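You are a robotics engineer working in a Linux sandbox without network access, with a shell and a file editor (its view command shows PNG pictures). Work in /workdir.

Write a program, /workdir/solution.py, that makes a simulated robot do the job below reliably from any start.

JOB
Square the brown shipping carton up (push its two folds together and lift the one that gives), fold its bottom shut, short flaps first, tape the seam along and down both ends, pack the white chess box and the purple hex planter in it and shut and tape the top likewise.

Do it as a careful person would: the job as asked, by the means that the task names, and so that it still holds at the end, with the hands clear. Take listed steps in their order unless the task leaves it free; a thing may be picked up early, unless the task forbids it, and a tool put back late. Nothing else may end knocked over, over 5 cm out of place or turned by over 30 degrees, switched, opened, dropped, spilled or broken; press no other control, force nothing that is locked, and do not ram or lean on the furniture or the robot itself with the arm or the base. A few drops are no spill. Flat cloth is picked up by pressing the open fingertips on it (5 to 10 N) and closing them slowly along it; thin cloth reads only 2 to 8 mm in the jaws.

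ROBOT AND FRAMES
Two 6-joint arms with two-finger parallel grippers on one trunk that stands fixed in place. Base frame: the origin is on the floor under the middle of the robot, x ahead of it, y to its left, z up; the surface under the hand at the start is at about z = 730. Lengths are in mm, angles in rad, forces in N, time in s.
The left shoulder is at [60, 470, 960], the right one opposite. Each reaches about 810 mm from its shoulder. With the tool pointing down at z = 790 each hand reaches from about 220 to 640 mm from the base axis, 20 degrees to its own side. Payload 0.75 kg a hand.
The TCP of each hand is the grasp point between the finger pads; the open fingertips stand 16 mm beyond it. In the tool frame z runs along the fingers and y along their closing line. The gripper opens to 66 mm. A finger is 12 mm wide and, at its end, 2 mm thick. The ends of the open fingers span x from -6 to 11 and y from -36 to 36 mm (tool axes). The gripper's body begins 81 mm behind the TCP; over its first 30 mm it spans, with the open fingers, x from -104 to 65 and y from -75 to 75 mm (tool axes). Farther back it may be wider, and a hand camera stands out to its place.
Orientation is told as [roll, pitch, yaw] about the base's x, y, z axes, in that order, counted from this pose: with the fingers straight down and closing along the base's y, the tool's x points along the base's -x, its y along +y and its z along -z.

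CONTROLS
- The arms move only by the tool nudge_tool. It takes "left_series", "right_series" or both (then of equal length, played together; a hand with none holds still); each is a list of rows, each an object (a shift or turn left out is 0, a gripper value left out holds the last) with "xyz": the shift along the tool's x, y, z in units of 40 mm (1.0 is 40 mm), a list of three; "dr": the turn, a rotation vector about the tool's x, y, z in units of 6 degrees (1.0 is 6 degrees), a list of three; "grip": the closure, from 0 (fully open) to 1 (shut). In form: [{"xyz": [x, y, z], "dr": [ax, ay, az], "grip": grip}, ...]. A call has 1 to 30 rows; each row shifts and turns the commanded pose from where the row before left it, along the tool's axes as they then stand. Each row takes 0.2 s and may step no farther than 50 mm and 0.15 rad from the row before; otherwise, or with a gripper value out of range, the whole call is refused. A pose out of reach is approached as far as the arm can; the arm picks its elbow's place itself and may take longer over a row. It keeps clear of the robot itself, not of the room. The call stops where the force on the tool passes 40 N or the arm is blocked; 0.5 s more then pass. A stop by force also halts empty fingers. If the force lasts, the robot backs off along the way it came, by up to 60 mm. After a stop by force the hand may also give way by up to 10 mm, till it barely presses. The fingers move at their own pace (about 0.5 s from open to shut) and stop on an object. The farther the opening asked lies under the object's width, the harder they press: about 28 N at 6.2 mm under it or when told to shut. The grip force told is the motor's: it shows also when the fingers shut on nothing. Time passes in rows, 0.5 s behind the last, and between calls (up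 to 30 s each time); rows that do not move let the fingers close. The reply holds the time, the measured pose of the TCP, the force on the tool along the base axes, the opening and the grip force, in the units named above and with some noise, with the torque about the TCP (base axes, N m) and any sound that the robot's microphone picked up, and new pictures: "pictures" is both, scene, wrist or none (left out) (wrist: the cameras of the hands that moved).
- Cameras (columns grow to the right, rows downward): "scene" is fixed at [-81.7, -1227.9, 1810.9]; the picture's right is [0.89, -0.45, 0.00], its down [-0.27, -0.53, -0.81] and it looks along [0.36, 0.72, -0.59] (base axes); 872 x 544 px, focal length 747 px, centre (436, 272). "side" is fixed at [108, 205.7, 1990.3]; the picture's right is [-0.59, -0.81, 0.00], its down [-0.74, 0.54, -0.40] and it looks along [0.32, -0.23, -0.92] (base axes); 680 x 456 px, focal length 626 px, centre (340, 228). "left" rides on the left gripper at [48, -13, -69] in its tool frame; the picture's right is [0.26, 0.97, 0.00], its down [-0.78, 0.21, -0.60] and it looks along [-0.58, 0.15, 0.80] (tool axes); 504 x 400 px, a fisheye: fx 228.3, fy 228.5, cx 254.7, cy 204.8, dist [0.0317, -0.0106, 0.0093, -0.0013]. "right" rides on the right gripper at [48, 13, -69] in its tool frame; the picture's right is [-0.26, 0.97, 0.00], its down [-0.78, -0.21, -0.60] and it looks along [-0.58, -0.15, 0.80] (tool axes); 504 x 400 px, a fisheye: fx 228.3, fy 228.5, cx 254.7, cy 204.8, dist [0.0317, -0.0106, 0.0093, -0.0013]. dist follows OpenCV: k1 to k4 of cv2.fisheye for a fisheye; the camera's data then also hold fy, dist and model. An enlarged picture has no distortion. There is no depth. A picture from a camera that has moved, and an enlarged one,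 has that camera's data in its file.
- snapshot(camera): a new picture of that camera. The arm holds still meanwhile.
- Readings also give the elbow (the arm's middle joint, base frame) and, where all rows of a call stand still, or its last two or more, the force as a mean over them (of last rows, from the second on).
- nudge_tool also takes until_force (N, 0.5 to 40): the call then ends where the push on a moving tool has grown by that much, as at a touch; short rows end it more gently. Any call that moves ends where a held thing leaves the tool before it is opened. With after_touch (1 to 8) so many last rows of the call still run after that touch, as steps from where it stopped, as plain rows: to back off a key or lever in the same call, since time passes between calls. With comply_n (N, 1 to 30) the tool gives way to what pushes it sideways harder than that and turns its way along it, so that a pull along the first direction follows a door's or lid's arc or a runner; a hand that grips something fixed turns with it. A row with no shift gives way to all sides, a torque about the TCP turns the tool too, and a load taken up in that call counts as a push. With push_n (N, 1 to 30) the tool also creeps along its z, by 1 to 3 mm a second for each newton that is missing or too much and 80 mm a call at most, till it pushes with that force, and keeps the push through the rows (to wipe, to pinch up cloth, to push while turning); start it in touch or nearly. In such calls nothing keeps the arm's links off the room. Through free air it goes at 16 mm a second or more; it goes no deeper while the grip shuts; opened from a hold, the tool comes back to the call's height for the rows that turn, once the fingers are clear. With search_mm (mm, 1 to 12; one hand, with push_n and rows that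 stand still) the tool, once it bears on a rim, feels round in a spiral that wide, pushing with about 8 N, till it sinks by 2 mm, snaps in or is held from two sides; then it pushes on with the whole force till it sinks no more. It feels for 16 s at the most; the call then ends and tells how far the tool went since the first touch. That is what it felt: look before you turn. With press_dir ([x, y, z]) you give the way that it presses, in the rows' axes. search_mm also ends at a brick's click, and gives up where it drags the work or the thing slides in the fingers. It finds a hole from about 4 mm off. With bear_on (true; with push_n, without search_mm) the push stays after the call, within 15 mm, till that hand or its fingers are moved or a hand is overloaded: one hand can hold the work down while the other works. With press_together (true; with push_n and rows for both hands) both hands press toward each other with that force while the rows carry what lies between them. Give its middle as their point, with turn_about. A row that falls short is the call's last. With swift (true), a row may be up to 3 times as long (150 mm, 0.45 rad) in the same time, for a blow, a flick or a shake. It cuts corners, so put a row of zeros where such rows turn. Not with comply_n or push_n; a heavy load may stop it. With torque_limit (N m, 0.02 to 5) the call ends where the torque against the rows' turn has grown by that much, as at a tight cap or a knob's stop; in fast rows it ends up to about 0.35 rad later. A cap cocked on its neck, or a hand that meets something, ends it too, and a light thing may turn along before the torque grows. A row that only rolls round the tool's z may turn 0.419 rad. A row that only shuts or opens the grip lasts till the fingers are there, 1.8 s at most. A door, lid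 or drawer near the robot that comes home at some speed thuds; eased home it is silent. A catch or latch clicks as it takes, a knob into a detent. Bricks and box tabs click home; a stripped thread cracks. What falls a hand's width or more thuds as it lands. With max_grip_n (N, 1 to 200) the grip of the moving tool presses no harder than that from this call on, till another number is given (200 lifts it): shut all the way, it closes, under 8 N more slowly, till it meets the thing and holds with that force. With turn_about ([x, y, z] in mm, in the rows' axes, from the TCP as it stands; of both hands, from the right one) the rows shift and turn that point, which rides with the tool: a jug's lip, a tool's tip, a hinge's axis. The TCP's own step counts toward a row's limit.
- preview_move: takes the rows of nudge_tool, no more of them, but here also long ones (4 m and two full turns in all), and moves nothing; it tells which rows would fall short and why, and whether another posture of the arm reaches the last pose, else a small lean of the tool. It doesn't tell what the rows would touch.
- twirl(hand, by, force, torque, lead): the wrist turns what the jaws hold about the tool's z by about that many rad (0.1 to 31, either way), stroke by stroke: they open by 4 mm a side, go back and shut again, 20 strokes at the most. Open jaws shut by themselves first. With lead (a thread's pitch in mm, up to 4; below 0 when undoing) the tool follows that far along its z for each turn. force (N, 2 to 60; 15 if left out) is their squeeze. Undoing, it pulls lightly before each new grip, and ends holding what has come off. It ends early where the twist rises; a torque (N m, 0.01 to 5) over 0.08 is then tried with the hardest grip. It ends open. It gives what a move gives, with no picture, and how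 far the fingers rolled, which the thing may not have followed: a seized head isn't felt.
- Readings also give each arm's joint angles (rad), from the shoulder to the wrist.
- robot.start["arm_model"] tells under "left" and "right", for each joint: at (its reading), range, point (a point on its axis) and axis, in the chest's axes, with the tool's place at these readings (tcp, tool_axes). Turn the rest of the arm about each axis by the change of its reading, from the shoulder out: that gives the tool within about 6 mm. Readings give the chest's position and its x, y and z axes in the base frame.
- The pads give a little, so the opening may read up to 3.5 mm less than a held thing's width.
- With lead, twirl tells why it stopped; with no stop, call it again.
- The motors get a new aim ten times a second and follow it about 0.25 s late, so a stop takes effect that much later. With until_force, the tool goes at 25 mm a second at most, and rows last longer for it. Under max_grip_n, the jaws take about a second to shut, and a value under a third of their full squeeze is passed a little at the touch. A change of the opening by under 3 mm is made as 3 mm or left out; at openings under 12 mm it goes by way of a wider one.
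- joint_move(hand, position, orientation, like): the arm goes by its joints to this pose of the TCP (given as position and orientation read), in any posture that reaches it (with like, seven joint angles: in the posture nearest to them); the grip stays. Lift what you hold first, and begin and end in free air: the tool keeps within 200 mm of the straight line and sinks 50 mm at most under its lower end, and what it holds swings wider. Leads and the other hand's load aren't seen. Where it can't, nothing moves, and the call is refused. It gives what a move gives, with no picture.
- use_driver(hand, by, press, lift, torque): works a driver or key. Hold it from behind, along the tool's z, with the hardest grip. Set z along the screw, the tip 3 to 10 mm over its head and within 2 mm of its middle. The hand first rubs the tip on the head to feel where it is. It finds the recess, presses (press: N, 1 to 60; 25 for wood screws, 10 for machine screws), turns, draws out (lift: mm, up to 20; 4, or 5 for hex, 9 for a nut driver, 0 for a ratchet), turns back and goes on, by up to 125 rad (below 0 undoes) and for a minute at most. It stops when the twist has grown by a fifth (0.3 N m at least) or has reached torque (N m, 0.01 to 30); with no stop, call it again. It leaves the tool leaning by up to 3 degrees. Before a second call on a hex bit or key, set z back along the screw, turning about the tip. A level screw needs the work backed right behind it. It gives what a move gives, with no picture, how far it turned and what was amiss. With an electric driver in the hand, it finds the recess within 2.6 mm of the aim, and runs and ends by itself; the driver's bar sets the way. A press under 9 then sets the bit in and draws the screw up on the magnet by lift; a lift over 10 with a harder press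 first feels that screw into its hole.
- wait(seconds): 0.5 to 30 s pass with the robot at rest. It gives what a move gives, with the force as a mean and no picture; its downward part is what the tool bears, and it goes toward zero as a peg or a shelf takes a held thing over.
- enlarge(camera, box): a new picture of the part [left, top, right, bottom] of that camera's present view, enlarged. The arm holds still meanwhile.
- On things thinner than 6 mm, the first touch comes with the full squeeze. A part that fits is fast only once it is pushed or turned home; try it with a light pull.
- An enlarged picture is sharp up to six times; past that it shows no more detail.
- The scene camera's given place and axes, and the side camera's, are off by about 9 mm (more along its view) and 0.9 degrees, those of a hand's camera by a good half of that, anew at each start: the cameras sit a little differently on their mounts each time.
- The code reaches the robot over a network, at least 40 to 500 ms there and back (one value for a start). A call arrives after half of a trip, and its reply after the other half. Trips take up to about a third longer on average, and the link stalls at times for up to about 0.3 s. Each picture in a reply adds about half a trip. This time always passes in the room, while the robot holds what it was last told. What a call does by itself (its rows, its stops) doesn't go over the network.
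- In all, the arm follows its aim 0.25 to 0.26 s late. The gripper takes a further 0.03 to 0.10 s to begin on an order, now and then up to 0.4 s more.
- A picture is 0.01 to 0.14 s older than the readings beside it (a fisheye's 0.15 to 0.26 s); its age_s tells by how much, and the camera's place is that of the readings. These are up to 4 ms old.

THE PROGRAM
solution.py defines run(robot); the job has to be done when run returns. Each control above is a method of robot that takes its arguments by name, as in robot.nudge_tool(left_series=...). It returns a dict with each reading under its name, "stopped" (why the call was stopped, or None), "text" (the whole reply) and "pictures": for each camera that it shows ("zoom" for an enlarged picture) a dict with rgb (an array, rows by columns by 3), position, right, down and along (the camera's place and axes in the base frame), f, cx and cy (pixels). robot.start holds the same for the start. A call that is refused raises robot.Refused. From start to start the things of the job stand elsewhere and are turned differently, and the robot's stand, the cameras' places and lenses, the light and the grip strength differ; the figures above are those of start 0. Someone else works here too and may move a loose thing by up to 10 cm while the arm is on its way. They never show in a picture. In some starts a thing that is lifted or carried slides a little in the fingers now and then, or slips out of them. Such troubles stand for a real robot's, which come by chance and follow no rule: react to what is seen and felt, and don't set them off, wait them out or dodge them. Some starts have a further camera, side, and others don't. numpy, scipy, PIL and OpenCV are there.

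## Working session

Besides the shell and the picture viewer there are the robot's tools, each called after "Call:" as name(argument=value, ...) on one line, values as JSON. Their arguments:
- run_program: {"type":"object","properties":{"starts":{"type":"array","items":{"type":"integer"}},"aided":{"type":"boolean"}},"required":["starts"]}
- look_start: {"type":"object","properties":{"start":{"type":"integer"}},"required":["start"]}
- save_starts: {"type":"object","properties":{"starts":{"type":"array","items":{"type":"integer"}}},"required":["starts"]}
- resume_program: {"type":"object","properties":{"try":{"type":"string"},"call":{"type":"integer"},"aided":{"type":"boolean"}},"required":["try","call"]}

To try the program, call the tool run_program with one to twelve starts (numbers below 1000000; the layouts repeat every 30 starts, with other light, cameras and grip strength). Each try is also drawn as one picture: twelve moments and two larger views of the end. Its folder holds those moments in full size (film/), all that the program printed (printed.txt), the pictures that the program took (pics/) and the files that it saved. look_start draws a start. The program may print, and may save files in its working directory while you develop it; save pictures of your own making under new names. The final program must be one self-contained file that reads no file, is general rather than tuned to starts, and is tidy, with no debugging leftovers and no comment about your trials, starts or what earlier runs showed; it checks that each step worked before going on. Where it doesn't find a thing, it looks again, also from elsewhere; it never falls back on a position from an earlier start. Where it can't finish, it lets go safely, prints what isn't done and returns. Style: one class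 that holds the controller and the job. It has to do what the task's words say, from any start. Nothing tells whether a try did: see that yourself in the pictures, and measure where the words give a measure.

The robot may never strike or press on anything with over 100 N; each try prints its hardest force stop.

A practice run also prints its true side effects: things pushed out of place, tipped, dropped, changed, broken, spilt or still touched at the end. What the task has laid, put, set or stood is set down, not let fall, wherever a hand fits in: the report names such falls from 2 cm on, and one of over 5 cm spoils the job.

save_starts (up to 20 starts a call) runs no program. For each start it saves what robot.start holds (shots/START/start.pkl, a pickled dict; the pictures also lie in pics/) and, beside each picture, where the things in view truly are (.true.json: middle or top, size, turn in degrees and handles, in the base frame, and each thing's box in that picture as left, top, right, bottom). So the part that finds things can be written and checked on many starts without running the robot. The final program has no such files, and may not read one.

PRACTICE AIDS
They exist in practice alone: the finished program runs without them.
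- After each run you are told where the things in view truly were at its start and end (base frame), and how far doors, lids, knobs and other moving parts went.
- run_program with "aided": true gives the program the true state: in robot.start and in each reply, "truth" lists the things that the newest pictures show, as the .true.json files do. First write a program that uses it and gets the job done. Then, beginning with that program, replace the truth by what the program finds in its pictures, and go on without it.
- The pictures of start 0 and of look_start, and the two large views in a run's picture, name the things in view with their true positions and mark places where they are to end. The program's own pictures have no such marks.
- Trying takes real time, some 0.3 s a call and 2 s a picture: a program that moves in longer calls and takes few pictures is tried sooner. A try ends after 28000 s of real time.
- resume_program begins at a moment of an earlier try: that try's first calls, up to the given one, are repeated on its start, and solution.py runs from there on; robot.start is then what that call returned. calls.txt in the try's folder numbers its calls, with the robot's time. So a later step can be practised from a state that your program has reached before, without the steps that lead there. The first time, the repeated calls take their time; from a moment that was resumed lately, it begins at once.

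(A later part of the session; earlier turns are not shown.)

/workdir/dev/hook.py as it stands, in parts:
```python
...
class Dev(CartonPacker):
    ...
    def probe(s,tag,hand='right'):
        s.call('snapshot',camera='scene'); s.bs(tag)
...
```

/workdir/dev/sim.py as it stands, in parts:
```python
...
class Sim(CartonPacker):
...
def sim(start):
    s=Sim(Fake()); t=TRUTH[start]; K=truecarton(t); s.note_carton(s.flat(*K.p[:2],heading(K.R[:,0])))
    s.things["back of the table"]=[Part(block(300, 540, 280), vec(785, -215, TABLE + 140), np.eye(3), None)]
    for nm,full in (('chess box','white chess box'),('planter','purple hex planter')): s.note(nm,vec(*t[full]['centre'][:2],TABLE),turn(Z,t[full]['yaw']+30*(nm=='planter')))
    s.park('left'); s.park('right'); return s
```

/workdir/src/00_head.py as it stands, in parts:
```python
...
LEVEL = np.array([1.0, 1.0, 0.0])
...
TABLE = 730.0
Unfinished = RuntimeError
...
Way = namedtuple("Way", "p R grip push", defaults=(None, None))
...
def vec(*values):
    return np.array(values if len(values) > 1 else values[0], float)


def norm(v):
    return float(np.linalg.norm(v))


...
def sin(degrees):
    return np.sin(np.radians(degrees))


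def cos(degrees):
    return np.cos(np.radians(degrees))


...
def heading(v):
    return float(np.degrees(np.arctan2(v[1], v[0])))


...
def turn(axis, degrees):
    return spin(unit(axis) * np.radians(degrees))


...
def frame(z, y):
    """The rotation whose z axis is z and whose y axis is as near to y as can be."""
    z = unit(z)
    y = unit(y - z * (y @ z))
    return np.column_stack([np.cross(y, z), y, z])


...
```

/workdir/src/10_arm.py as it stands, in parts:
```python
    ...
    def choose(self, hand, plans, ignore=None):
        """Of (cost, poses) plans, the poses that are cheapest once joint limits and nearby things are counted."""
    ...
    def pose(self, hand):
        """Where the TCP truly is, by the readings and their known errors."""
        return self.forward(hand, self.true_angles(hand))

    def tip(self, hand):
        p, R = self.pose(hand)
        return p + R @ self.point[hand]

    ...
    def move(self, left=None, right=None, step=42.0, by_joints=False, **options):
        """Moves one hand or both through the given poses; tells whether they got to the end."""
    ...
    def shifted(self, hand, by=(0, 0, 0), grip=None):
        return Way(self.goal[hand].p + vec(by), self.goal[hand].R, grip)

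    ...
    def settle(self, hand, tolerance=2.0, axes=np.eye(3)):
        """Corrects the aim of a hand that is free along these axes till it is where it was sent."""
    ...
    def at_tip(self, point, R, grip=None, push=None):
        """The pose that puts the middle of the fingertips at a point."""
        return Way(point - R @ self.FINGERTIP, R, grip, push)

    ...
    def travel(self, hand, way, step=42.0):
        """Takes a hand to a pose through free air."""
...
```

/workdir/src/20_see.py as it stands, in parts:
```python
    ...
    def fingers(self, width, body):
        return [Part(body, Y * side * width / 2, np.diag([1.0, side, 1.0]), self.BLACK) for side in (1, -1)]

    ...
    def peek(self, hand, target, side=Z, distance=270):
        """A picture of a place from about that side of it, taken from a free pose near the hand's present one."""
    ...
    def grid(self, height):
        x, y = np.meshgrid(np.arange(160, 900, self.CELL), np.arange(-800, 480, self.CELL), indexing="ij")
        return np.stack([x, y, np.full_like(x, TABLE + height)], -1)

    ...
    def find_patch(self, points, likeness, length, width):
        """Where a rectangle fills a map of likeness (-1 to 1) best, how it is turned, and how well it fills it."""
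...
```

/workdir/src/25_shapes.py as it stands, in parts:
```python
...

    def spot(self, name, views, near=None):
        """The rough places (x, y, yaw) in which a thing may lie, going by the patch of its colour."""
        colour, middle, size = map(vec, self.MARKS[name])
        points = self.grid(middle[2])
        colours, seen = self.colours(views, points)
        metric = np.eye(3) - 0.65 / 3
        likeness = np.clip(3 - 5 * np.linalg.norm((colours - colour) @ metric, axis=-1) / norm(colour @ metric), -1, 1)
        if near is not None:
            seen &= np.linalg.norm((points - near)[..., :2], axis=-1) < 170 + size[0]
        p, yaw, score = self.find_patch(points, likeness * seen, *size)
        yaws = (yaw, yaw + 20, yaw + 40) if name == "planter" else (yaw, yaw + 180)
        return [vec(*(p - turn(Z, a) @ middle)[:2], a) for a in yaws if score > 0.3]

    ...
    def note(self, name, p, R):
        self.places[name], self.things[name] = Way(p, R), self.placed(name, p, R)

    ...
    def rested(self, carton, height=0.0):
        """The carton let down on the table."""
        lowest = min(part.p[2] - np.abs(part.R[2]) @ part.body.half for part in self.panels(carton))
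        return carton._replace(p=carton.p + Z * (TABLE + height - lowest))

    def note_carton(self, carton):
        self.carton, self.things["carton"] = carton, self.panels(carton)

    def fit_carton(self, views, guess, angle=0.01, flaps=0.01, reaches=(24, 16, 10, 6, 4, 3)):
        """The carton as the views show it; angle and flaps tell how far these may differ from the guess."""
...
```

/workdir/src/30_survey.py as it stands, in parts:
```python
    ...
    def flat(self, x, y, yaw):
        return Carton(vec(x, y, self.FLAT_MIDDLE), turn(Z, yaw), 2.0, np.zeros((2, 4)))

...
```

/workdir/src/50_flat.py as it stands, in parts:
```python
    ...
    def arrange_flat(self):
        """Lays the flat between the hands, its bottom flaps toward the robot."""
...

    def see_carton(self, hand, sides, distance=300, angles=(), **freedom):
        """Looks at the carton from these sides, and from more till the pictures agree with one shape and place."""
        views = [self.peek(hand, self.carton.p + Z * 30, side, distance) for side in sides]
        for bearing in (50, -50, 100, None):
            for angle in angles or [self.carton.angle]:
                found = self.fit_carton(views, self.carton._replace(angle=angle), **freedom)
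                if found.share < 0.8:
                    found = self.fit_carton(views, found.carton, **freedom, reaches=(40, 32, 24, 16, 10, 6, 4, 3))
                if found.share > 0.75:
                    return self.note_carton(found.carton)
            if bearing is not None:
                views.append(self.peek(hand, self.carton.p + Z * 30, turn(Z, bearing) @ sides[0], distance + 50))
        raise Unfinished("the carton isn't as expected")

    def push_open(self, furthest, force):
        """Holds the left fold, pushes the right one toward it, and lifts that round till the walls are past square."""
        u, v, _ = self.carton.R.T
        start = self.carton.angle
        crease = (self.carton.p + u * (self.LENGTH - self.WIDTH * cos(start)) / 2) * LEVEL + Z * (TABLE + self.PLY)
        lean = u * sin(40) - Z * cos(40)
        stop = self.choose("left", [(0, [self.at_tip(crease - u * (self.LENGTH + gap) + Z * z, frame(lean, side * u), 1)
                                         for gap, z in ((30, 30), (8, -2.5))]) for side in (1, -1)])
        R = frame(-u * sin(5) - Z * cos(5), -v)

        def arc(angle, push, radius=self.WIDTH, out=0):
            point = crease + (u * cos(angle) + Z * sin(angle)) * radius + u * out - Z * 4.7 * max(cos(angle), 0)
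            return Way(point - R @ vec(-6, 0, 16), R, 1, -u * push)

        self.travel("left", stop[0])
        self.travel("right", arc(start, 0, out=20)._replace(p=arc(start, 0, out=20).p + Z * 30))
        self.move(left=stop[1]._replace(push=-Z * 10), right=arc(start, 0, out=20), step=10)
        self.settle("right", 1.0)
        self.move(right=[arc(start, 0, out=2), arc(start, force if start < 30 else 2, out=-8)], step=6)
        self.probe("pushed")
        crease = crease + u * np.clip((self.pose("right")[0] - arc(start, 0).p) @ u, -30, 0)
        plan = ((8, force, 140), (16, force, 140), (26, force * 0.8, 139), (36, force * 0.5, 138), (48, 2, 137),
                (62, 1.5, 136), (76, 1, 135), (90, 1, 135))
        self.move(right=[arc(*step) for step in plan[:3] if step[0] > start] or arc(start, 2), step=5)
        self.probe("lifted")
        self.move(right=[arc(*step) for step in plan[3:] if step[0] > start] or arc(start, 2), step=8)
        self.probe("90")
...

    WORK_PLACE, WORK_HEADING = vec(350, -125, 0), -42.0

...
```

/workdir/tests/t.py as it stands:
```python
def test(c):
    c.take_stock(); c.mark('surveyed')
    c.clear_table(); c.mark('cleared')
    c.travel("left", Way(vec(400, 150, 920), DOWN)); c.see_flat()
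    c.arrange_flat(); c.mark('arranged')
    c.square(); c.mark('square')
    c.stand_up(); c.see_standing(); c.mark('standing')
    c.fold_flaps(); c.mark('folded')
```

```bash
cd /workdir; cat dev/steps.py; cat dev/gun.py; cat tests/v.py; cat dev/sim.py dev/vis.py; cat tools/lgs; ls runs | tail -8
```

```text
from lib import *
def square(c,top=140):
    for tr,hr,lagmax in ((.45,2,20),(.4,3,24),(.45,1,26),(.5,1,22)):
        C,u,v,a0=geo(c); B=C+u*140; Aa=C-u*210
        RL=frame(u*np.sin(.7)-Z*np.cos(.7),-u*np.cos(.7)-Z*np.sin(.7)); RR=frame(-u*np.sin(tr)-Z*np.cos(tr),-v)
        c.go(left=tip(Aa-u*14+Z*40,RL,1),right=tip(B+u*18+Z*40,RR,1))
        c.go(left=tip(Aa-u*14+Z*15,RL,1),right=tip(B+u*18+Z*15,RR,1),mm=15)
        t=touch(c,('left','right'))
        z0=c.pose('right')[0][2]; P=lambda:c.pose('right')[0]; lag=lambda:(P()-c.cmd['right'][0])@u
        c.go(right=(c.cmd['right'][0]+Z*(8+hr),None))
        o=f"tr{tr}:"
        for k in range(14):
            if lag()>lagmax-3: break
            d=min(9,lagmax-lag())
            c.go(right=(c.cmd['right'][0]-u*d+Z*np.clip((z0+hr-P()[2])*.7,-3,3),None),mm=10); o+=f" {P()[2]-z0:.0f}/{lag():.0f}"
        p0=P().copy(); o+=' | lift'
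        for k in range(8):
            c.go(right=(c.cmd['right'][0]-u*np.clip(lagmax-lag(),0,4)+Z*10,None),mm=5); o+=f" ({(p0-P())@u:.0f},{P()[2]-z0:.0f})/{lag():.0f} w{c.theta():.0f}"
            if lag()<8 or c.theta()>15: break
        log(o)
        if c.theta()>5: break
        c.go(left=(c.cmd['left'][0]+Z*20,None),right=[(P()+u*5+Z*5,None),(p0+u*25+Z*30,None)],mm=10)
    arc=lambda a,r=0:(p0+u*((140-r)*np.cos(a*D)-140)+Z*((140-r)*np.sin(a*D)-5),RR)
    for a,r in ((40,6),(60,8),(75,11),(86,15)):
        c.go(right=[arc(a-8,r),arc(a,r)],mm=8); c.bs(f'arc {a}')
    c.go(left=[(c.cmd['left'][0]+Z*12,None),(c.cmd['left'][0]-u*60+Z*50,None),(c.cmd['left'][0]-u*180+Z*120,None)],mm=20); c.bs('left off')
    for a in np.arange(100,top+1,10):
        c.go(right=arc(a,12),mm=8); c.bs(f'arc {a}')
    c.zoom('side',C+Z*30,200)
    c.go(right=[arc(a,4) for a in np.arange(top-10,94,-10)],mm=10); c.bs('back')
    c.go(right=(c.cmd['right'][0]+u*40+Z*70,None),mm=10); c.bs('off1')
    c.call('wait',seconds=3); c.bs('wait')
def hands_at(mid,u,rho,half,grip=0):
    """both hands on the end walls; u points from the left hand to the right"""
    f=np.cross(Z,u); x=-f*np.cos(rho*D)+Z*np.sin(rho*D); out={}
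    for h,s in (('left',1),('right',-1)):
        z=s*u; y=np.cross(z,x); tau=25*D*np.sin(rho*D)
        R=frame(z*np.cos(tau)-x*np.sin(tau),y)
        lead=max((R@A(a,0,16))@z for a in (-6,11))
        out[h]=(mid-z*(half+lead),R,grip)
    return out
def turn(c,cen,u,off,rho0,rho1,ext,end,squeeze=15):
    """cen: middle of the walls; off: grip point from it; ext: corner points from it; end: where the middle goes"""
    mid=cen+off; H=hands_at(mid,u,rho0,109+30)
    c.go(**{h:(c.cmd[h][0]*A(1,1,0)+Z*1000,None) for h in H})
    c.go(**{h:(p+Z*140-R[:,2]*30,R,g) for h,(p,R,g) in H.items()},joint=True)
    c.go(**H); H=hands_at(mid,u,rho0,109+10); c.go(**H,mm=10); settle(c,{h:t[0] for h,t in H.items()},tol=2); c.bs('at')
    bias={h:c.cmd[h][0]-H[h][0] for h in H}
    def go(mid,rho,half): return {h:(p+bias[h],R,g) for h,(p,R,g) in hands_at(mid,u,rho,half).items()}
    c.go(**go(mid,rho0,109-squeeze),mm=6); c.bs('squeezed')
    k=int(abs(rho1-rho0)/7.5); way=[]; ax=np.cross(-np.cross(Z,u),Z)
    for i in range(k+1):
        rho=rho0+(rho1-rho0)*i/k; M=rot(ax,(rho-rho0)*D); p=cen+(end-cen)*i/k
        p[2]=730+28-min((M@e)[2] for e in ext); way.append(go(p+M@off,rho,109-squeeze))
    c.go(**way[0],mm=8); c.bs('up')
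    for j in range(1,k+1,4):
        c.go(**{h:[w[h] for w in way[j:j+4]] for h in H},mm=12,rad=.07); c.bs('rolled')
    p[2]-=32
    c.go(**go(p+M@off,rho1,109-squeeze),mm=6); c.bs('down')
    c.go(**go(p+M@off,rho1,109+25),mm=6); c.bs('open')
    c.go(**{h:(t[0]+Z*130,t[1]) for h,t in go(p+M@off,rho1,109+70).items()}); c.bs('clear')
def flip1(c):
    cc,u,v,w=c.box(); u=unit(u*A(1,1,0)); v=np.cross(Z,u)
    turn(c,cc,u,Z*20,0,90,[a*120.5*v+b*74*Z for a in (-1,1) for b in (-1,1)],A(400,-70,0))
def stand(c,end,yaw,sg=1):
    """pinch the upper wall through the near opening and stand the tube on its far flaps"""
    cc,u,v,w=c.box(); u=unit(u*A(1,1,0)); v=np.cross(Z,u); th=c.theta()*D
    edge=cc+72*Z+70*np.cos(th)*u-120.5*v
    def hook(s,h,t):
        z=v*np.cos(t)-Z*np.sin(t); up=v*np.sin(t)+Z*np.cos(t)
        return (edge+v*s+Z*h-z*16+up*33,frame(z,sg*up),0)
    c.go(right=(c.cmd['right'][0]*A(1,1,0)+Z*1000,None),left=(A(350,250,1050),R0))
    c.go(right=hook(-18,70,.8),joint=True)
    c.go(right=hook(-18,-22,.7),mm=20); settle(c,{'right':hook(-18,-22,.7)[0]},tol=2); c.bs('before')
    bias=c.cmd['right'][0]-hook(-18,-22,.7)[0]
    c.go(right=[(p+bias,R) for p,R,g in (hook(10,-25,.6),hook(45,-26,.42),hook(80,-25,.25))],mm=15); c.bs('in')
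    c.go(right=(None,None,1),pictures='wrist'); c.bs('pinched')
    g=edge-cc+v*72; R=frame(v,sg*Z)
    ext=[a*120.5*v+b*74*Z for a in (-1,1) for b in (-1,1)]; way=[]; k=20
    for i in range(2,k+1):
        f=i/k; M=Rz(yaw*D*max(0,f*2-1))@rot(-u,90*D*min(1,f*2)); q=cc+(end-cc)*f
        q[2]=730+30-min((M@e)[2] for e in ext); way.append((q+M@g,M@R))
    for j in range(0,len(way),7): c.go(right=way[j:j+7],mm=25,rad=.14); c.bs('rolled')
    c.go(right=(way[-1][0]-Z*33,None),mm=8); c.bs('down')
    c.go(right=(None,None,.6)); c.go(right=(c.cmd['right'][0]+Z*105,None)); c.bs('clear')
def work(c):
    """middle of the rim, e along the seam toward the near left, n across toward the far left"""
    cc,u,v,w=c.box(); e=unit(u*A(1,1,0)); e*=np.sign(e@A(-.77,.64,0)); n=np.cross(e,Z)
    return A(cc[0],cc[1],cc[2]+50.5),e,n
def low(p,R,g=1,w=0):
    """TCP pose that puts the lowest edge of the fingertips at p"""
    x=min((-6,11),key=lambda a:(R@A(a,0,0))[2]) if abs(R[2,0])>.05 else 2.5
    return (p-R@A(x,0,16),R,g)
def best(h,p,z,y):
    return max((frame(z,s*y) for s in (1,-1)),key=lambda R:margin(ik(h,p,R)))
def fold(c,h,hinge,d,deep=-22,last=.87):
    """way: (inward, above hinge, tilt, grip) of the inner fingertip; d: inward"""
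    def P(s,hh,t,g,sg):
        z=-d*np.sin(t*D)-Z*np.cos(t*D); y=d*np.cos(t*D)-Z*np.sin(t*D)
        return {h:tip(hinge+d*s+Z*hh-y*33*(1-g),frame(z,sg*y),g)}
    way=[(-48,66,45,0),(-28,53,45,0),(-8,47,45,0),(16,38,45,0),(36,22,38,0),(45,5,22,0),(40,-10,8,0),(32,deep,0,0),(20,deep,0,.45),(8,deep,0,.75),(5,deep,0,last)]
    sg=max((1,-1),key=lambda sg:min(margin(ik(h,*P(*w,sg)[h][:2])) for w in way))
    p,R,g=P(*way[0],sg)[h]; c.bias={}
    c.go(**{h:(c.cmd[h][0]*A(1,1,0)+Z*max(c.cmd[h][0][2],p[2]+30),None)})
    c.go(**{h:(p+Z*40,R,g)},joint=True)
    follow(c,[P(*w,sg) for w in way],'fold',again=0)
    c.go(**{h:(None,None,.5)}); c.go(**{h:(c.cmd[h][0]+Z*115,None)}); c.bs('free')
def short_flaps(c):
    for sg,deep,last in ((1,-22,.87),(-1,-22,1)):
        o,e,n=work(c); fold(c,'right',o+sg*e*105-Z*4,-sg*e,deep,last)
def fold_long(c,h,hinge,d):
    def P(s,hh,t,g,sg,ga):
        k=Rz(ga*D)@d; z=-k*np.sin(t*D)-Z*np.cos(t*D); y=k*np.cos(t*D)-Z*np.sin(t*D)
        return {h:tip(hinge+d*s+Z*hh-y*33*(1-g),frame(z,sg*y),g)}
    way=[(-48,66,46,0),(-28,53,46,0),(-8,47,46,0),(14,38,45,0),(30,24,35,0),(43,11,25,0),(48,2,18,0)]
    sg,ga=max(((sg,ga) for sg in (1,-1) for ga in (0,-15,15,-30,30,-40,40)),key=lambda a:min(.15,min(margin(ik(h,*P(*w,*a)[h][:2])) for w in way))-abs(a[1])*1e-4)
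    log('oblique',ga); p,R,g=P(*way[0],sg,ga)[h]; c.bias={}
    c.go(**{h:(c.cmd[h][0]*A(1,1,0)+Z*max(c.cmd[h][0][2],p[2]+10),None)})
    c.go(**{h:(p+Z*22,R,g)},joint=True)
    follow(c,[P(*way[0],sg,ga)],'fold',again=1)
    follow(c,[P(*w,sg,ga) for w in way[1:]],'fold',again=0)
    follow(c,[P(*w,sg,ga) for w in ((44,30,18,0),(30,75,18,0))],'off',again=0)
def long_flaps(c):
    for sg in (-1,1):
        o,e,n=work(c); fold_long(c,'right',o+sg*n*70,-sg*n)
    c.go(right=(c.cmd['right'][0]+Z*30,None)); c.go(right=(A(400,-330,1050),R0),joint=True)
def hold(c):
    o,e,n=work(c); z=-e*np.sin(.65)-Z*np.cos(.65); R=best('left',o,z,n); c.bias={}; o=o+e*15
    P=lambda h,g=0:{'left':low(o+Z*h,R,g)}
    c.go(**P(90),joint=True)
    follow(c,[P(62)],'hold',again=2,tol=2); follow(c,[P(*w) for w in ((44,0),(34,.21),(22,.42),(12,.48),(3,.5),(0,.5))],'hold',again=0,lim=(18,15,34))
from lib import *
from scipy.optimize import least_squares
GRIP=A(-78,-28,24); ROLLER=A(106,-58,27)
def gunR(n,t,phi):
    gx=np.cos(phi*D)*n+np.sin(phi*D)*t; gy=np.sin(phi*D)*n-np.cos(phi*D)*t
    return np.column_stack([gx,gy,np.cross(gx,gy)])
def gunpose(c,p,n,t,phi):
    r,M=c.hold; R=gunR(n,t,phi)@M.T; return (p-R@r,R)
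def roller(c):
    p,R=c.pose('right'); return p+R@c.hold[0]
def gun_true(c):
    g=c.truth['blue tape gun']; G0=c.pose('right')[1]@c.hold[1]; d=A(g['handles'][0])-A(g['centre'])
    def f(w):
        G=Rot.from_rotvec(w).as_matrix()@G0
        return np.r_[G@A(-93.3,-18.4,0)-d,(np.arccos(G[2,2])/D-g['tilt'])*1.5,w*3]
    G=Rot.from_rotvec(least_squares(f,np.zeros(3)).x).as_matrix()@G0
    return A(g['centre'])+G@(A(35,9.6,-29)+ROLLER),G
def regrip(c):
    r,G=gun_true(c); p,R=c.pose('right'); c.hold=(R.T@(r-p),R.T@G)
def grep(c,tag):
    r,G=gun_true(c); p,R=c.pose('right'); e=rv((R@c.hold[1]).T@G)/D
    c.st(f"{tag} rol{I(r)} dr{I(r-roller(c))} rot{I(e)}{'' if 'blue tape gun' in c.fresh else '?'} lean{np.arcsin(G[2,2])/D:.0f} w{c.last['right_width']:.1f}",['right'])
def pick_gun(c,pre=22):
    c.go(right=(c.cmd['right'][0]*A(1,1,0)+Z*1020,None)); c.go(right=(A(450,-540,1000),R0),joint=True,pictures='wrist')
    g=c.truth['blue tape gun']; G=Rz(g['yaw']*D); hub=A(g['centre'])+G@A(29.7,9.6,0); hub[2]=730
    p=hub+G@GRIP
    def fits(R):
        Q=A([ik('right',p-R[:,2]*k,R) for k in (0,30,60)]); return min(map(margin,Q))>.08 and np.ptp(Q[:,5])<1
    R=next(R for R in (Rz(a*D)@G@Ry(-pre*D)@R0@Rz(np.pi) for a in (0,-2,2,-4,4,-6,6,-9,9)) if fits(R))
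    c.hold=(R.T@G@(ROLLER-GRIP),R.T@G); up=p-R[:,2]*60; q=ik('right',up,R); log('pick q',q,ik('right',p,R))
    c.go(right=(*fk('right',A(q[0],q[1]-.22,q[2]-.05,0,.75,np.sign(q[5])*2.9))[:2],.15),joint=True); c.go(right=(up,R),joint=True)
    settle(c,{'right':up},axes=(1,1,0))
    c.go(right=(c.cmd['right'][0]+R[:,2]*61,None),mm=15)
    c.go(right=(None,None,1),pictures='wrist'); grep(c,'grip')
    sg=np.sign(q[5])
    c.go(right=fk('right',A(q[0],q[1]-.15,q[2]-.05,q[3]*.5,q[4]+.1,sg*min(abs(q[5]),2.85)))[:2],joint=True,mm=12,pictures='wrist'); grep(c,'lifted')
    c.go(right=fk('right',A(-.1,-.05,1.6,0,1.0,sg*2.8))[:2],joint=True,pictures='both'); grep(c,'high'); regrip(c); log('hold',c.hold[0],rv(c.hold[1]))
    return p,R
from clear import *
def to_start(c,o,e):
    """bring the gun from above its home to beside the far end wall"""
    n=np.cross(e,Z); p,R=gunpose(c,o-e*(109+11.5+35)+Z*50,e,Z,-70); q=ik('right',p,R)
    way={'right':[fk('right',A(-.05,-.15,1.6,q[3]*.5,1.2,q[5]))[:2],(p,R)]}; P=c.path(way,joint=True)['right']
    log('transit',path_clear('right',P,c.hold,{'carton':(o-Z*60,A(109,74,64),np.column_stack([e,-n,Z]))},spheres('left',*c.cmd['left'])),q)
    c.go(**way,joint=True,pictures='both')
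def roll(c,pts,tag='roll',mm=8):
    """pts: (roller centre, into-surface normal, travel, phi, press)"""
    c.gb=getattr(c,'gb',np.zeros(3))
    for i,(p,n,t,phi,press) in enumerate(pts):
        T=gunpose(c,p+n*press+c.gb,n,t,phi)
        r=c.go(right=T,mm=mm,rad=.08); ro,G=gun_true(c); e=p-ro; gap=e@n
        c.gb=c.gb+.8*(e-n*gap)+n*(.8*gap if press==0 else max(0,gap-1.5)*.7)
        b=np.cross(n,t); ph=np.degrees(np.arctan2(G[:,0]@t,G[:,0]@n)); cc=c.box()[0]
        c.st(f"{tag}{i} gap{gap:.1f} along{-e@t:.0f} side{-e@b:.0f} phi{ph:.0f} ax({G[:,2]@n/D:.0f},{G[:,2]@t/D:.0f}){'' if 'blue tape gun' in c.fresh else '?'} w{c.last['right_width']:.1f} {c.angles()[:20]} c{I(cc[:2])}",['right'])
        x=[l for l in r['text'].split('\n') if 'sound' in l.lower() or 'hear' in l.lower()]
        if x: log(x)
        if r['stopped']: return False
    return True
def glide(c,pts,tag='g',mm=5,fix=(.5,.6,0),**kw):
    """one call through pts: (roller centre, into-surface normal, travel, phi, press); fix: gains (along, side, normal)"""
    r=c.go(right=[gunpose(c,p+n*press+c.gb,n,t,phi) for p,n,t,phi,press in pts],mm=mm,rad=.06,**kw)
    p,n,t,phi,press=pts[-1]; ro,G=gun_true(c); e=p-ro; b=np.cross(n,t)
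    c.gb=c.gb+sum(k*a*(e@a) for k,a in zip(fix,(t,b,n)))
    ph=np.degrees(np.arctan2(G[:,0]@t,G[:,0]@n)); cc=c.box()[0]
    x=[l for l in r['text'].split('\n') if 'heard' in l.lower()]
    c.st(f"{tag} gap{e@n:.1f} along{-e@t:.0f} side{-e@b:.0f} phi{ph:.0f} ax({G[:,2]@n/D:.0f},{G[:,2]@t/D:.0f}){'' if 'blue tape gun' in c.fresh else '?'} w{c.last['right_width']:.1f} {c.angles()[:18]} c{I(cc[:2])}",['right'])
    return not r['stopped']
def put_gun(c,centre,yaw,pre=22):
    G=Rz(yaw*D); hub=A(centre)+G@A(29.7,9.6,0); hub[2]=730; p=hub+G@GRIP; R=G@Ry(-pre*D)@R0@Rz(np.pi); up=p-R[:,2]*60; q=ik('right',up,R); sg=np.sign(q[5])
    W=[fk('right',A(-.05,-.15,1.6,.35,1.2,c.q('right')[5]))[:2],fk('right',A(-.1,-.05,1.6,0,1.0,sg*2.8))[:2]]
    c.go(right=W,joint=True,pictures='wrist'); grep(c,'high')
    c.go(right=fk('right',A(q[0],q[1]-.15,q[2]-.05,q[3]*.5,q[4]+.1,sg*min(abs(q[5]),2.85)))[:2],joint=True,mm=15); grep(c,'low')
    c.go(right=(p+Z*45,R),joint=True,mm=8); grep(c,'down')
    c.go(right=(p-Z*2,R),mm=8); grep(c,'down')
    c.go(right=(None,None,.2)); c.go(right=(up,R),mm=15); c.go(right=fk('right',A(q[0],q[1]-.22,q[2]-.05,0,.75,sg*2.9))[:2],joint=True,pictures='wrist'); log(c.truth['blue tape gun']['centre'],c.truth['blue tape gun']['yaw'])
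def vee(mid,az,rho,back=0,F=0,gap=25,tau=20):
    """az: of the diagonal, right to left; rho: 90 at the start, -90 at the end"""
    d=toward(az); f=np.cross(d,Z); x=-f*cos(rho)+Z*sin(rho); out={}
    for h,s in (('left',-1),('right',1)):
        z=s*d; y=np.cross(z,x); t=tau*sin(rho); R=frame(z*cos(t)-x*sin(t),y)
        p=mid-z*(131.7-gap*cos(22.4)+back)+y*gap*sin(22.4)*SG
        out[h]=Way(p-R@A(2.5+8.5*np.clip(t/9,-1,1),0,16),R,1-gap/33,z*F)
    return out
SG=1
def flip(c,end=A(380,0,0),F=11):
    o,e,n=work(c); cen=o-Z*62; az=heading(e)-34.2
    H=vee(cen+Z*110,az,90,65,tau=35); rise(c,1000); c.move(**H,by_joints=True)
    c.move(**vee(cen,az,90,35),look=True); c.bs('at')
    H=vee(cen,az,90)
    for h,w in H.items(): log(h,[I(np.array([e,n,Z])@(w.p+w.R@A(11,s*25,16)-cen)) for s in (1,-1)])
    c.move(**H,step=8); c.bs('touch'); c.move(**vee(cen,az,90,0,F),step=8,look=True); c.bs('squeezed')
    up=cen+Z*28; e2=A(end[0],end[1],up[2])
    W=[[(up,az,90)],[(up+(e2-up)*f,az+(90-az)*f,90) for f in (.25,.5,.75,1)]]
    T=[(A(end[0],end[1],730+28+max(108*cos(90-rho),-71*cos(90-rho),71)+122*abs(cos(rho))*(1 if rho>0 else .8)),90,rho) for rho in np.arange(82.5,-91,-7.5)]
    T=[(A(end[0],end[1],730+28+max(max(108*cos(90-rho),-71*cos(90-rho))+122*abs(cos(rho)),140 if abs(rho)<50 else 0)),90,rho) for rho in np.arange(82.5,-91,-7.5)]
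    W+=[T[:6],T[6:12],T[12:18],T[18:]]
    for ws in W:
        P=[vee(*w,0,F) for w in ws]; ok=c.move(**{h:[p[h] for p in P] for h in H},step=25)
        c.bs(f'{I(ws[-1][0])}{I(ws[-1][1:])} ')
        if not ok: return
    m=A(end[0],end[1],730+8+50.5+12)
    c.move(**vee(m-Z*4,90,-90,0,F),step=6); c.bs('down')
    c.move(**vee(m-Z*2,90,-90)); c.move(**vee(m,90,-90,40),step=10); c.bs('open')
    c.move(**vee(m+Z*150,90,-90,70,tau=35)); c.call('snapshot',camera='side'); c.bs('clear')
"""kinematic stand-in with ideal vision, to check plans offline: exec after dev/vis.py"""
class Fake:
    class Refused(Exception): pass
    def __init__(s):
        s.start=dict(R.start); s.t=0; s.P={h:c.forward(h,np.delete(vec(s.start[h+'_joint angles']),2)) for h in HANDS}; s.w={h:66 for h in HANDS}; s.stop={h:0 for h in HANDS}
    def reply(s):
        r={'clock':s.t,'stopped':None,'text':'','pictures':{}}
        for h,(p,R) in s.P.items(): r.update({h+'_width':max(s.w[h],s.stop[h]),h+'_joint angles':np.insert(c.joints(h,p,R),2,0)})
        return r
    def nudge_tool(s,left_series=None,right_series=None,**k):
        for h,L in (('left',left_series),('right',right_series)):
            for row in L or []:
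                p,R=s.P[h]; s.P[h]=(p+R@vec(row['xyz'])*40,R@spin(np.radians(vec(row['dr'])*6)))
                if 'grip' in row: s.w[h]=66*(1-row['grip'])
        s.t+=.9+.2*len(left_series or right_series); return s.reply()
    def wait(s,**k): s.t+=1; return s.reply()
    joint_move=wait
class Sim(CartonPacker):
    FRICTION=np.zeros(6); UNBORNE=np.zeros(6)
    def look(s,hand): s.robot.t+=1.5
    def locate(s,name,views,near=None): return True
    def holds(s,hand,name): return True
    def fit_carton(s,views,guess,*a,**k): return SimpleNamespace(share=1,count=200,carton=s.rested(guess),doubt=np.zeros(13))
    def spot(s,*a): return []
def sim(start):
    s=Sim(Fake()); t=TRUTH[start]; K=truecarton(t); s.note_carton(s.flat(*K.p[:2],heading(K.R[:,0])))
    s.things["back of the table"]=[Part(block(300, 540, 280), vec(785, -215, TABLE + 140), np.eye(3), None)]
    for nm,full in (('chess box','white chess box'),('planter','purple hex planter')): s.note(nm,vec(*t[full]['centre'][:2],TABLE),turn(Z,t[full]['yaw']+30*(nm=='planter')))
    s.park('left'); s.park('right'); return s
exec(open('/workdir/dev/off.py').read())
import sys; sys.path.insert(0,'/workdir/dev')
from data import load,sheet
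import lib as L
np.set_printoptions(precision=2, suppress=True, linewidth=200)
def readcam(p): return vec(p['position']),Rotation.from_matrix(np.column_stack([p[k] for k in ('right','down','along')])).as_matrix()
def truecarton(t):
    p,u,v,w,th=L.true_box(t)
    return Carton(p,np.column_stack([u,v,w]),th,vec([[t.get(k+' '+e,{'now':0})['now'] for k in ('left','right','front','back')] for e in ('bottom','top')]))
def overlay(rgb,view,cam,parts,k=2,reach=3):
    im=cv2.resize(np.uint8(rgb),None,fx=k,fy=k,interpolation=cv2.INTER_CUBIC); r=c.match(view,cam,parts,reach)
    for p,o,t,i in zip(r.pixel,r.offset,r.trust,r.inner):
        col=((0,255,255) if i else (0,0,255)) if t>.2 and abs(o)<1.5 else ((255,255,0) if i else (255,0,0))
        cv2.circle(im,tuple(int(a) for a in ((p+.5)*k-.5)*8),10,col,-1,cv2.LINE_AA,3)
    return im
TRUTH=pickle.load(open('/workdir/dev/truths.pkl','rb'))
def views_of(run,errors=None):
    """developed views of a run (with .rgb, .truth, .pic, .n)"""
    out=[]
    for d in load(run):
        h=d['hand']; sh=d['shot']; q=vec(sh['q'][h]) if 'q' in sh else c.joints(h,*d['pose'])
        c.reading[h+'_joint angles']=np.insert(q,2,0); c.reading[h+'_width']=d['width']
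        if errors or 'errors' in sh: c.errors={k:vec(v) for k,v in (errors or sh['errors']).items()}
        v=c.develop(h,d['pic']); v.rgb=d['pic']['rgb']; v.truth=d['truth']; v.pic=d['pic']; v.n=d['n']; v.shot=sh; out.append(v)
    return out
#!/bin/bash
# logs of all starts of a run (default: the last)
cd /workdir; r=${1:-$(ls runs | tail -1 | cut -d_ -f1)}
for d in $(ls -d runs/${r}_* | sort -V); do tools/lg $(basename $d)/ 2>&1; done
067_start7
067_start8
068_start1
068_start7
068_start8
069_start15
069_start2
069_start20
```

```bash
cd /workdir; tools/l arranged 068 | head -70; echo ------; tools/l arranged 069 | head -90; nproc; free -g
```

```text
# 068_start1
[99 195.0] ==== arranged (real 109)
[106 207.9] pushed w2 c(419,-145,736) |l p(417,38,744) lag(-5,-10,0) w0 |r p(429,-325,753) lag(-3,-16,-4) w0
[108 211.4] lifted w17 c(424,-141,754) |l p(420,41,743) lag(-8,-13,1) w0 |r p(428,-318,789) lag(-3,-18,-3) w0
[110 214.4] 34 w11 c(425,-140,769) |l p(421,40,743) lag(-9,-12,1) w0 |r p(431,-314,820) lag(-6,-3,-2) w0
[112 218.8] 88 w81 c(424,-87,804) |l p(422,40,744) lag(-9,-12,0) w0 |r p(434,-208,888) lag(-15,-4,-17) w0
[115 226.2] over w135 c(419,-49,783) |l p(403,178,874) lag(3,0,0) w0 |r p(431,-110,851) lag(-16,-2,-20) w0
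[117 230.4] ==== opened (real 138)
  carton 0.94/219 at(415,-118,803) az-90 w82  err(2,1,0) 0.1 true w82
[122 240.2] end (real 143)
# 068_start7
[96 204.5] ==== arranged (real 113)
[103 217.1] pushed w2 c(419,-154,736) |l p(420,32,743) lag(-2,-7,0) w0 |r p(430,-334,754) lag(-3,-10,-4) w0
[105 221.0] lifted w2 c(420,-152,754) |l p(420,32,743) lag(-2,-7,1) w0 |r p(430,-331,788) lag(-4,-7,-2) w0
[107 224.2] 34 w2 c(421,-150,770) |l p(421,32,743) lag(-2,-6,0) w0 |r p(434,-324,822) lag(-8,5,-3) w0
[109 228.9] 88 w84 c(419,-93,804) |l p(421,32,743) lag(-2,-6,0) w0 |r p(435,-211,888) lag(-13,-4,-18) w0
[112 236.8] over w135 c(416,-54,783) |l p(413,177,874) lag(1,-1,0) w0 |r p(432,-115,851) lag(-13,0,-20) w0
[114 241.3] ==== opened (real 143)
  carton 0.93/232 at(411,-121,803) az-91 w84 (2,2,0,-3) err(0,-1,0) -0.1 true w83
[119 252.2] end (real 149)
# 068_start8
[118 224.8] ==== arranged (real 125)
[126 237.7] pushed w2 c(425,-150,736) |l p(430,36,743) lag(-5,-6,0) w0 |r p(418,-332,751) lag(0,-12,-3) w0
[128 241.2] lifted w2 c(426,-149,754) |l p(431,36,744) lag(-6,-6,0) w0 |r p(415,-329,788) lag(4,-10,-2) w0
[130 244.2] 34 w2 c(427,-146,770) |l p(432,36,744) lag(-7,-6,0) w0 |r p(418,-323,820) lag(1,3,-2) w0
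[132 248.7] 88 w82 c(435,-87,804) |l p(437,40,744) lag(-12,-10,0) w0 |r p(425,-210,886) lag(-6,-6,-16) w0
[135 256.1] over w119 c(432,-12,795) |l p(426,180,871) lag(1,0,3) w0 |r p(419,-114,834) lag(1,-2,-4) w0
[137 260.1] ==== opened (real 155)
  carton 0.34/126 at(423,-98,796) az-93 w117  err(-3,-66,1) 0.1 true w62
  carton 0.58/238 at(425,-37,797) az-93 w64  err(-1,-5,1) -0.0 true w62
  carton 0.87/501 at(426,-32,794) az-93 w63  err(0,0,-1) 0.2 true w62
[148 284.7] end (real 168)
------
# 069_start2
[89 164.2] ==== arranged (real 97)
    STOP t=171.8 stopped in row 4 (left hand): the force on the tool passed its limit at 40 N (the readings are from after the
[94 173.8] pushed w2 c(425,-139,736) |l p(434,55,745) lag(-7,-9,2) w0 |r p(413,-308,757) lag(1,-23,-8) w0
[96 178.1] lifted w2 c(423,-144,736) |l p(429,50,745) lag(-2,-4,2) w0 |r p(413,-265,817) lag(2,-29,-10) w0
[98 184.0] 90 w2 c(423,-144,736) |l p(429,50,744) lag(-2,-5,2) w0 |r p(419,-164,895) lag(-1,-5,-11) w0
[101 190.9] over w2 c(423,-145,736) |l p(432,197,882) lag(-1,-1,-6) w0 |r p(429,-60,843) lag(-7,-1,-12) w0
  carton 0.18/49 at(426,-51,803) az-91 w100  err(4,86,66) 0.6 true w2
  carton 0.18/49 at(426,-51,803) az-91 w100  err(4,86,66) 0.6 true w2
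  carton 0.13/48 at(431,-82,789) az-88 w53  err(9,54,53) 4.2 true w2
  carton 0.40/111 at(425,-108,791) az-91 w55  err(3,28,55) 0.5 true w2
  carton 0.44/114 at(423,-56,735) az-91 w1  err(1,81,-1) 0.7 true w2
  carton 0.91/259 at(421,-134,735) az-91 w2  err(-1,2,-1) 0.6 true w2
  carton 1.00/99 at(413,-161,736) az-91 w2  err(0,1,0) 0.8 true w2
[121 227.4] pushed w2 c(416,-146,736) |l p(432,47,743) lag(-11,-16,1) w0 |r p(407,-317,751) lag(3,-20,-1) w0
[123 231.5] lifted w25 c(419,-133,763) |l p(438,52,743) lag(-18,-21,1) w0 |r p(410,-297,808) lag(1,-5,-2) w0
[125 237.3] 90 w88 c(424,-75,805) |l p(437,51,743) lag(-17,-20,1) w0 |r p(414,-178,890) lag(-1,1,-6) w0
[128 244.7] over w34 c(418,-39,773) |l p(422,183,880) lag(1,-1,-7) w0 |r p(417,-69,834) lag(-2,0,-4) w0
  carton 0.29/66 at(417,-72,803) az-89 w96  err(0,-41,31) 2.1 true w34
  carton 0.29/66 at(417,-72,803) az-89 w96  err(0,-41,31) 2.1 true w34
  carton 0.98/226 at(416,-30,771) az-90 w33  err(-1,1,-1) 0.7 true w34
[143 272.9] pushed w36 c(418,-23,775) |l p(411,161,743) lag(1,-9,1) w0 |r p(412,-181,825) lag(4,-12,-4) w0
[145 274.8] lifted w36 c(420,-19,775) |l p(410,161,743) lag(2,-10,1) w0 |r p(415,-177,826) lag(0,-4,-4) w0
[147 280.0] 90 w89 c(422,33,805) |l p(415,162,743) lag(-3,-10,1) w0 |r p(421,-72,886) lag(-6,8,-2) w0
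n.py", line 1245, in run
    try: test(s)
  File "solution.py", line 1253, in test
    c.square(); c.mark('square')
  File "solution.py", line 1066, in square
    self.push_open(furthest, force)
  File "solution.py", line 1058, in push_open
    self.move(right=[arc(angle, 0, 135) for angle in np.linspace(100, furthest, 5)], step=10)
  File "solution.py", line 294, in move
    planned = {h: self.aims(h, poses[h]) for h in routes}
  File "solution.py", line 280, in aims
    raise Unfinished(f"the {hand} hand can't reach {way.p.round()}")
RuntimeError: the right hand can't reach [416.  32. 843.]

[149 283.4] end (real 188)
# 069_start15
[90 170.9] ==== arranged (real 103)
[98 182.9] pushed w2 c(426,-139,736) |l p(441,46,744) lag(-8,-12,0) w0 |r p(410,-316,753) lag(-3,-17,-3) w0
[100 187.0] lifted w26 c(433,-131,764) |l p(444,48,743) lag(-10,-14,1) w0 |r p(417,-301,810) lag(-7,-1,-4) w0
[102 192.8] 90 w88 c(439,-73,805) |l p(444,47,744) lag(-11,-13,0) w0 |r p(428,-183,889) lag(-12,7,-5) w0
[105 200.2] over w34 c(440,-6,773) |l p(442,185,871) lag(1,-1,2) w0 |r p(430,-64,835) lag(-7,-5,-5) w0
  carton 0.36/106 at(441,-60,802) az-93 w79  err(9,-55,30) 2.2 true w34
  carton 0.34/89 at(425,-9,788) az-99 w51  err(-7,-4,15) -4.1 true w34
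  carton 0.93/302 at(433,-5,773) az-95 w34  err(1,-1,0) 0.2 true w34
    STOP t=225.9 stopped in row 4 (left hand): the force on the tool passed its limit at 40 N (the readings are from after the
[117 227.8] pushed w34 c(439,-6,773) |l p(443,191,744) lag(0,0,0) w0 |r p(419,-152,837) lag(-1,-16,-14) w0
[119 229.9] lifted w34 c(439,-6,773) |l p(443,191,744) lag(0,0,0) w0 |r p(420,-138,837) lag(0,-15,-15) w0
[121 235.1] 90 w34 c(439,-6,773) |l p(443,191,744) lag(0,0,0) w0 |r p(429,-29,901) lag(1,-8,-17) w0
n.py", line 1245, in run
    try: test(s)
  File "solution.py", line 1253, in test
    c.square(); c.mark('square')
  File "solution.py", line 1066, in square
    self.push_open(furthest, force)
  File "solution.py", line 1058, in push_open
    self.move(right=[arc(angle, 0, 135) for angle in np.linspace(100, furthest, 5)], step=10)
  File "solution.py", line 294, in move
    planned = {h: self.aims(h, poses[h]) for h in routes}
  File "solution.py", line 280, in aims
    raise Unfinished(f"the {hand} hand can't reach {way.p.round()}")
RuntimeError: the right hand can't reach [435.  12. 875.]

[123 238.3] end (real 152)
# 069_start20
[86 146.3] ==== arranged (real 89)
[94 157.1] pushed w2 c(424,-145,736) |l p(421,39,742) lag(-5,-11,1) w0 |r p(419,-324,753) lag(-1,-16,-4) w0
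[96 160.7] lifted w26 c(432,-135,764) |l p(427,43,742) lag(-11,-15,2) w0 |r p(425,-306,810) lag(-7,-3,-4) w0
[98 166.2] 90 w88 c(431,-76,805) |l p(429,43,743) lag(-13,-14,1) w0 |r p(426,-186,890) lag(-10,2,-6) w0
[101 172.9] over w32 c(424,-25,778) |l p(412,179,871) lag(2,-1,3) w0 |r p(420,-74,836) lag(-6,-2,-5) w0
  carton 0.30/64 at(424,-67,802) az-87 w102  err(8,-42,24) 1.2 true w32 tilt11
  carton 0.29/63 at(424,-67,802) az-87 w102  err(8,-42,24) 1.2 true w32 tilt11
  carton 0.15/46 at(424,-55,791) az-88 w56  err(8,-30,13) -0.1 true w32 tilt11
  carton 0.50/135 at(418,-24,757) az-89 w19  err(3,1,-22) -0.2 true w32 tilt11
  carton 0.50/135 at(418,-24,757) az-89 w19  err(3,1,-22) -0.2 true w32 tilt11
  carton 0.50/136 at(418,-24,757) az-89 w19  err(3,1,-22) -0.2 true w32 tilt11
  carton 0.24/78 at(419,-68,803) az-88 w102  err(4,-43,24) 0.3 true w32 tilt11
  carton 0.24/79 at(419,-68,803) az-88 w102  err(4,-43,24) 0.4 true w32 tilt11
  carton 0.52/199 at(417,-23,757) az-88 w20  err(2,2,-21) -0.2 true w32 tilt11
  carton 0.52/199 at(417,-23,757) az-88 w19  err(2,2,-21) -0.2 true w32 tilt11
  carton 0.52/199 at(417,-23,757) az-88 w19  err(2,2,-21) -0.2 true w32 tilt11
  carton 0.52/199 at(417,-23,757) az-88 w19  err(2,2,-21) -0.2 true w32 tilt11
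  carton 0.22/98 at(420,-68,803) az-88 w101  err(4,-43,24) -0.1 true w32 tilt11
  carton 0.22/98 at(420,-68,803) az-88 w101  err(4,-43,24) -0.0 true w32 tilt11
  carton 0.37/207 at(420,-26,765) az-92 w26  err(4,-1,-14) -3.2 true w32 tilt11
  carton 0.46/254 at(418,-23,757) az-89 w19  err(3,2,-21) -0.3 true w32 tilt11
  carton 0.34/207 at(419,-30,766) az-91 w27  err(4,-5,-13) -2.8 true w32 tilt11
2
               total        used        free      shared  buff/cache   available
Mem:               3           0           3           0           0           3
Swap:              0           0           0
```

```bash
cd /workdir
python3 - <<'E'
s=open('src/50_flat.py').read()
a=s.index("    def see_carton("); b=s.index("    WORK_PLACE")
new='''    def see_carton(self, hand, sides, distance=300, angles=(), **freedom):
        """Looks at the carton from these sides, and from more till the pictures agree with one shape and place."""
        views = [self.peek(hand, self.carton.p + Z * 30, side, distance) for side in sides]
        guesses = [self.carton._replace(angle=angle) for angle in angles or [self.carton.angle]]
        best = self.fit_carton(views, guesses[0], **freedom)
        for side in (Z, turn(Z, 60) @ sides[0], turn(Z, -60) @ sides[0], None):
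            if best.share > 0.75:
                return self.note_carton(best.carton)
            if side is not None:
                views.append(self.peek(hand, self.carton.p, side, distance + 60))
                points = self.grid(self.carton.p[2] - TABLE)
                card = self.likeness(views, points, self.MARKS["carton"][0]) > 0
                card &= np.linalg.norm(points - self.carton.p, axis=-1) < 300
                middle = points[card].mean(0) if card.any() else self.carton.p
                best = max((self.fit_carton(views, guess, **freedom, reaches=(40, 32, 24, 16, 10, 6))
                            for guess in [best.carton] + [guess._replace(p=middle) for guess in guesses]),
                           key=lambda found: found.share)
                best = self.fit_carton(views, best.carton, **freedom)
        raise Unfinished("the carton isn't as expected")

    def bar_left_fold(self):
        """Plants the left fingertips on the table beside the left fold."""
        u = self.carton.R[:, 0]
        fold = (self.carton.p - u * (self.LENGTH + self.WIDTH * cos(self.carton.angle)) / 2) * LEVEL + Z * TABLE
        above, near, planted = self.choose("left", [
            (0, [self.at_tip(fold - u * gap + Z * z, frame(u * sin(40) - Z * cos(40), side * u), 1)
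                 for gap, z in ((30, 35), (10, 9), (10, 1))]) for side in (1, -1)])
        self.travel("left", above)
        self.move(left=near, step=12)
        self.move(left=planted._replace(push=-Z * 7), step=4)

    def crease(self):
        """The lower right crease of the lying carton, whose left fold bears on the left fingers."""
        u = self.carton.R[:, 0]
        return (self.carton.p + u * ((self.tip("left") - self.carton.p) @ u + self.LENGTH + 4)) * LEVEL + Z * (TABLE + self.PLY)

    def lift_right_fold(self, force):
        """Pushes the flat's right fold toward the left one, lifts it round and lets it sink back."""
        u, v, _ = self.carton.R.T
        crease = (self.carton.p + u * (self.LENGTH - self.WIDTH) / 2) * LEVEL + Z * (TABLE + self.PLY)
        R = frame(-u * sin(5) - Z * cos(5), -v)

        def arc(angle, push, radius, height=0):
            point = crease + (u * cos(angle) + Z * sin(angle)) * radius + Z * (height - 4.7 * cos(angle))
            return Way(point - R @ vec(-6, 0, 16), R, 1, -u * push)

        self.travel("right", arc(2, 0, 160, 30))
        self.move(right=arc(2, 0, 160), step=10)
        self.settle("right", 1.0)
        self.move(right=[arc(2, 0, 142), arc(2, force, 132)], step=6)
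        self.probe("pushed")
        crease = crease + u * np.clip((self.pose("right")[0] - arc(2, 0, 140).p) @ u, -30, 0)
        self.move(right=[arc(8, force, 140), arc(16, force, 140), arc(26, force * 0.8, 139)], step=5)
        self.probe("lifted")
        self.move(right=[arc(36, force / 2, 138), arc(48, 2, 137), arc(62, 1.5, 136), arc(76, 1, 135), arc(88, 1, 135)], step=8)
        self.probe("90")
        self.move(right=[*(arc(angle, 0, 138) for angle in (75, 60, 45, 30)), arc(24, 0, 175), arc(24, 0, 175, 50)], step=14)
        self.note_carton(self.rested(self.carton._replace(p=self.crease() + u * (self.WIDTH * cos(33) - self.LENGTH) / 2, angle=33.0)))

    def overfold(self, furthest):
        """Takes the right fold between open fingers and leads it so far past square that it springs back to square."""
        u, start, crease = self.carton.R[:, 0], self.carton.angle, self.crease()

        def fork(side, angle, press=0, back=0, height=0, tilt=None):
            tilt = min(45, 90 - angle / 2) if tilt is None else tilt
            along, up = -u * sin(tilt) - Z * cos(tilt), Z * sin(tilt) - u * cos(tilt)
            fold = crease + (u * cos(angle) + Z * sin(angle)) * self.WIDTH + u * 3 + Z * (self.PLY + height)
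            return self.at_tip(fold + along * (33 * sin(tilt) / cos(tilt) - back), frame(along, side * up), 0, -Z * press)

        def path(side):
            return [fork(side, start, back=60), fork(side, start),
                    *(fork(side, angle) for angle in np.linspace(start, 84, 6)[1:]), fork(side, 88, 6),
                    *(fork(side, angle, max(0, 30 - angle / 4)) for angle in np.linspace(96, furthest, 6)),
                    *(fork(side, furthest - k * 12, height=2 * k * k, tilt=18) for k in range(1, 5))]

        ways = self.choose("right", [(0, path(side)) for side in (1, -1)])
        self.travel("right", ways[0])
        self.probe("before")
        self.move(right=ways[1:8], step=12)
        self.probe("88")
        self.move(left=[self.shifted("left", by) for by in (Z * 12, Z * 50 - u * 60, Z * 130 - u * 170)], step=25)
        self.probe("left off")
        self.move(right=ways[8:11], step=10)
        self.probe("mid")
        self.move(right=ways[11:14], step=10)
        self.probe("over")
        self.move(right=ways[14:], step=14)
        self.note_carton(self.rested(self.carton._replace(p=crease - u * self.LENGTH / 2, angle=88.0)))

    def square(self):
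        furthest = 142
        for force in (7, 10, 6, 12, 8):
            self.bar_left_fold()
            if self.carton.angle < 10:
                self.lift_right_fold(force)
            self.overfold(furthest)
            self.see_carton("right", [vec(-1, -0.2, 0.8), vec(-0.2, -0.6, 1)], angles=(88, 60, 33, 2), angle=15)
            if self.carton.angle > 83:
                return
            if self.carton.angle > 70:
                furthest += 89 - self.carton.angle
            if self.carton.angle < 10:
                self.note_carton(self.flat(*self.carton.p[:2], heading(self.carton.R[:, 0])))
                self.arrange_flat()
        raise Unfinished("the carton doesn't stay square")

'''
open('src/50_flat.py','w').write(s[:a]+new+s[b:])
s=open('src/25_shapes.py').read()
old=s[s.index("    def spot(self"):s.index("        yaws = (yaw, yaw + 20")]
new='''    def likeness(self, views, points, colour):
        """How like a colour (-1 to 1) the views show these points; 0 where none shows them."""
        colours, seen = self.colours(views, points)
        metric = np.eye(3) - 0.65 / 3
        return seen * np.clip(3 - 5 * np.linalg.norm((colours - colour) @ metric, axis=-1) / norm(colour @ metric), -1, 1)

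    def spot(self, name, views, near=None):
        """The rough places (x, y, yaw) in which a thing may lie, going by the patch of its colour."""
        colour, middle, size = map(vec, self.MARKS[name])
        points = self.grid(middle[2])
        likeness = self.likeness(views, points, colour)
        if near is not None:
            likeness *= np.linalg.norm((points - near)[..., :2], axis=-1) < 170 + size[0]
        p, yaw, score = self.find_patch(points, likeness, *size)
'''
open('src/25_shapes.py','w').write(s.replace(old,new))
E
cat > /tmp/k.py <<'E'
exec(open('/workdir/dev/vis.py').read()); exec(open('/workdir/dev/sim.py').read())
Sim.probe=Sim.mark=lambda *a:0
s=sim(2)
s.note('chess box',vec(290,195,730),turn(Z,90)); s.note('planter',vec(510,195,730),np.eye(3))
for y in (-195,-165,-135):
    s.note_carton(s.flat(412,y,-90)); t=s.robot.t; s.square(); print(y,s.robot.t-t,s.carton.p)
E
cat dev/off.py; tools/build; python3 /tmp/k.py
```

```text
"""offline import of the built solution"""
import runpy,pickle,numpy as np,types
G=runpy.run_path('/workdir/solution.py'); globals().update({k:v for k,v in G.items() if k[:2]!='__'})
class R: start=pickle.load(open('/workdir/shots/2/start.pkl','rb'))
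c=CartonPacker(R)
1229 solution.py
-195 57.70000000000001 [ 412.   -109.26  803.76]
-165 54.099999999999994 [412.   -79.69 803.76]
-135 58.7 [412.   -50.59 803.76]
```

```bash
cd /workdir; tools/build tests/t.py
```

```text
1306 solution.py
```

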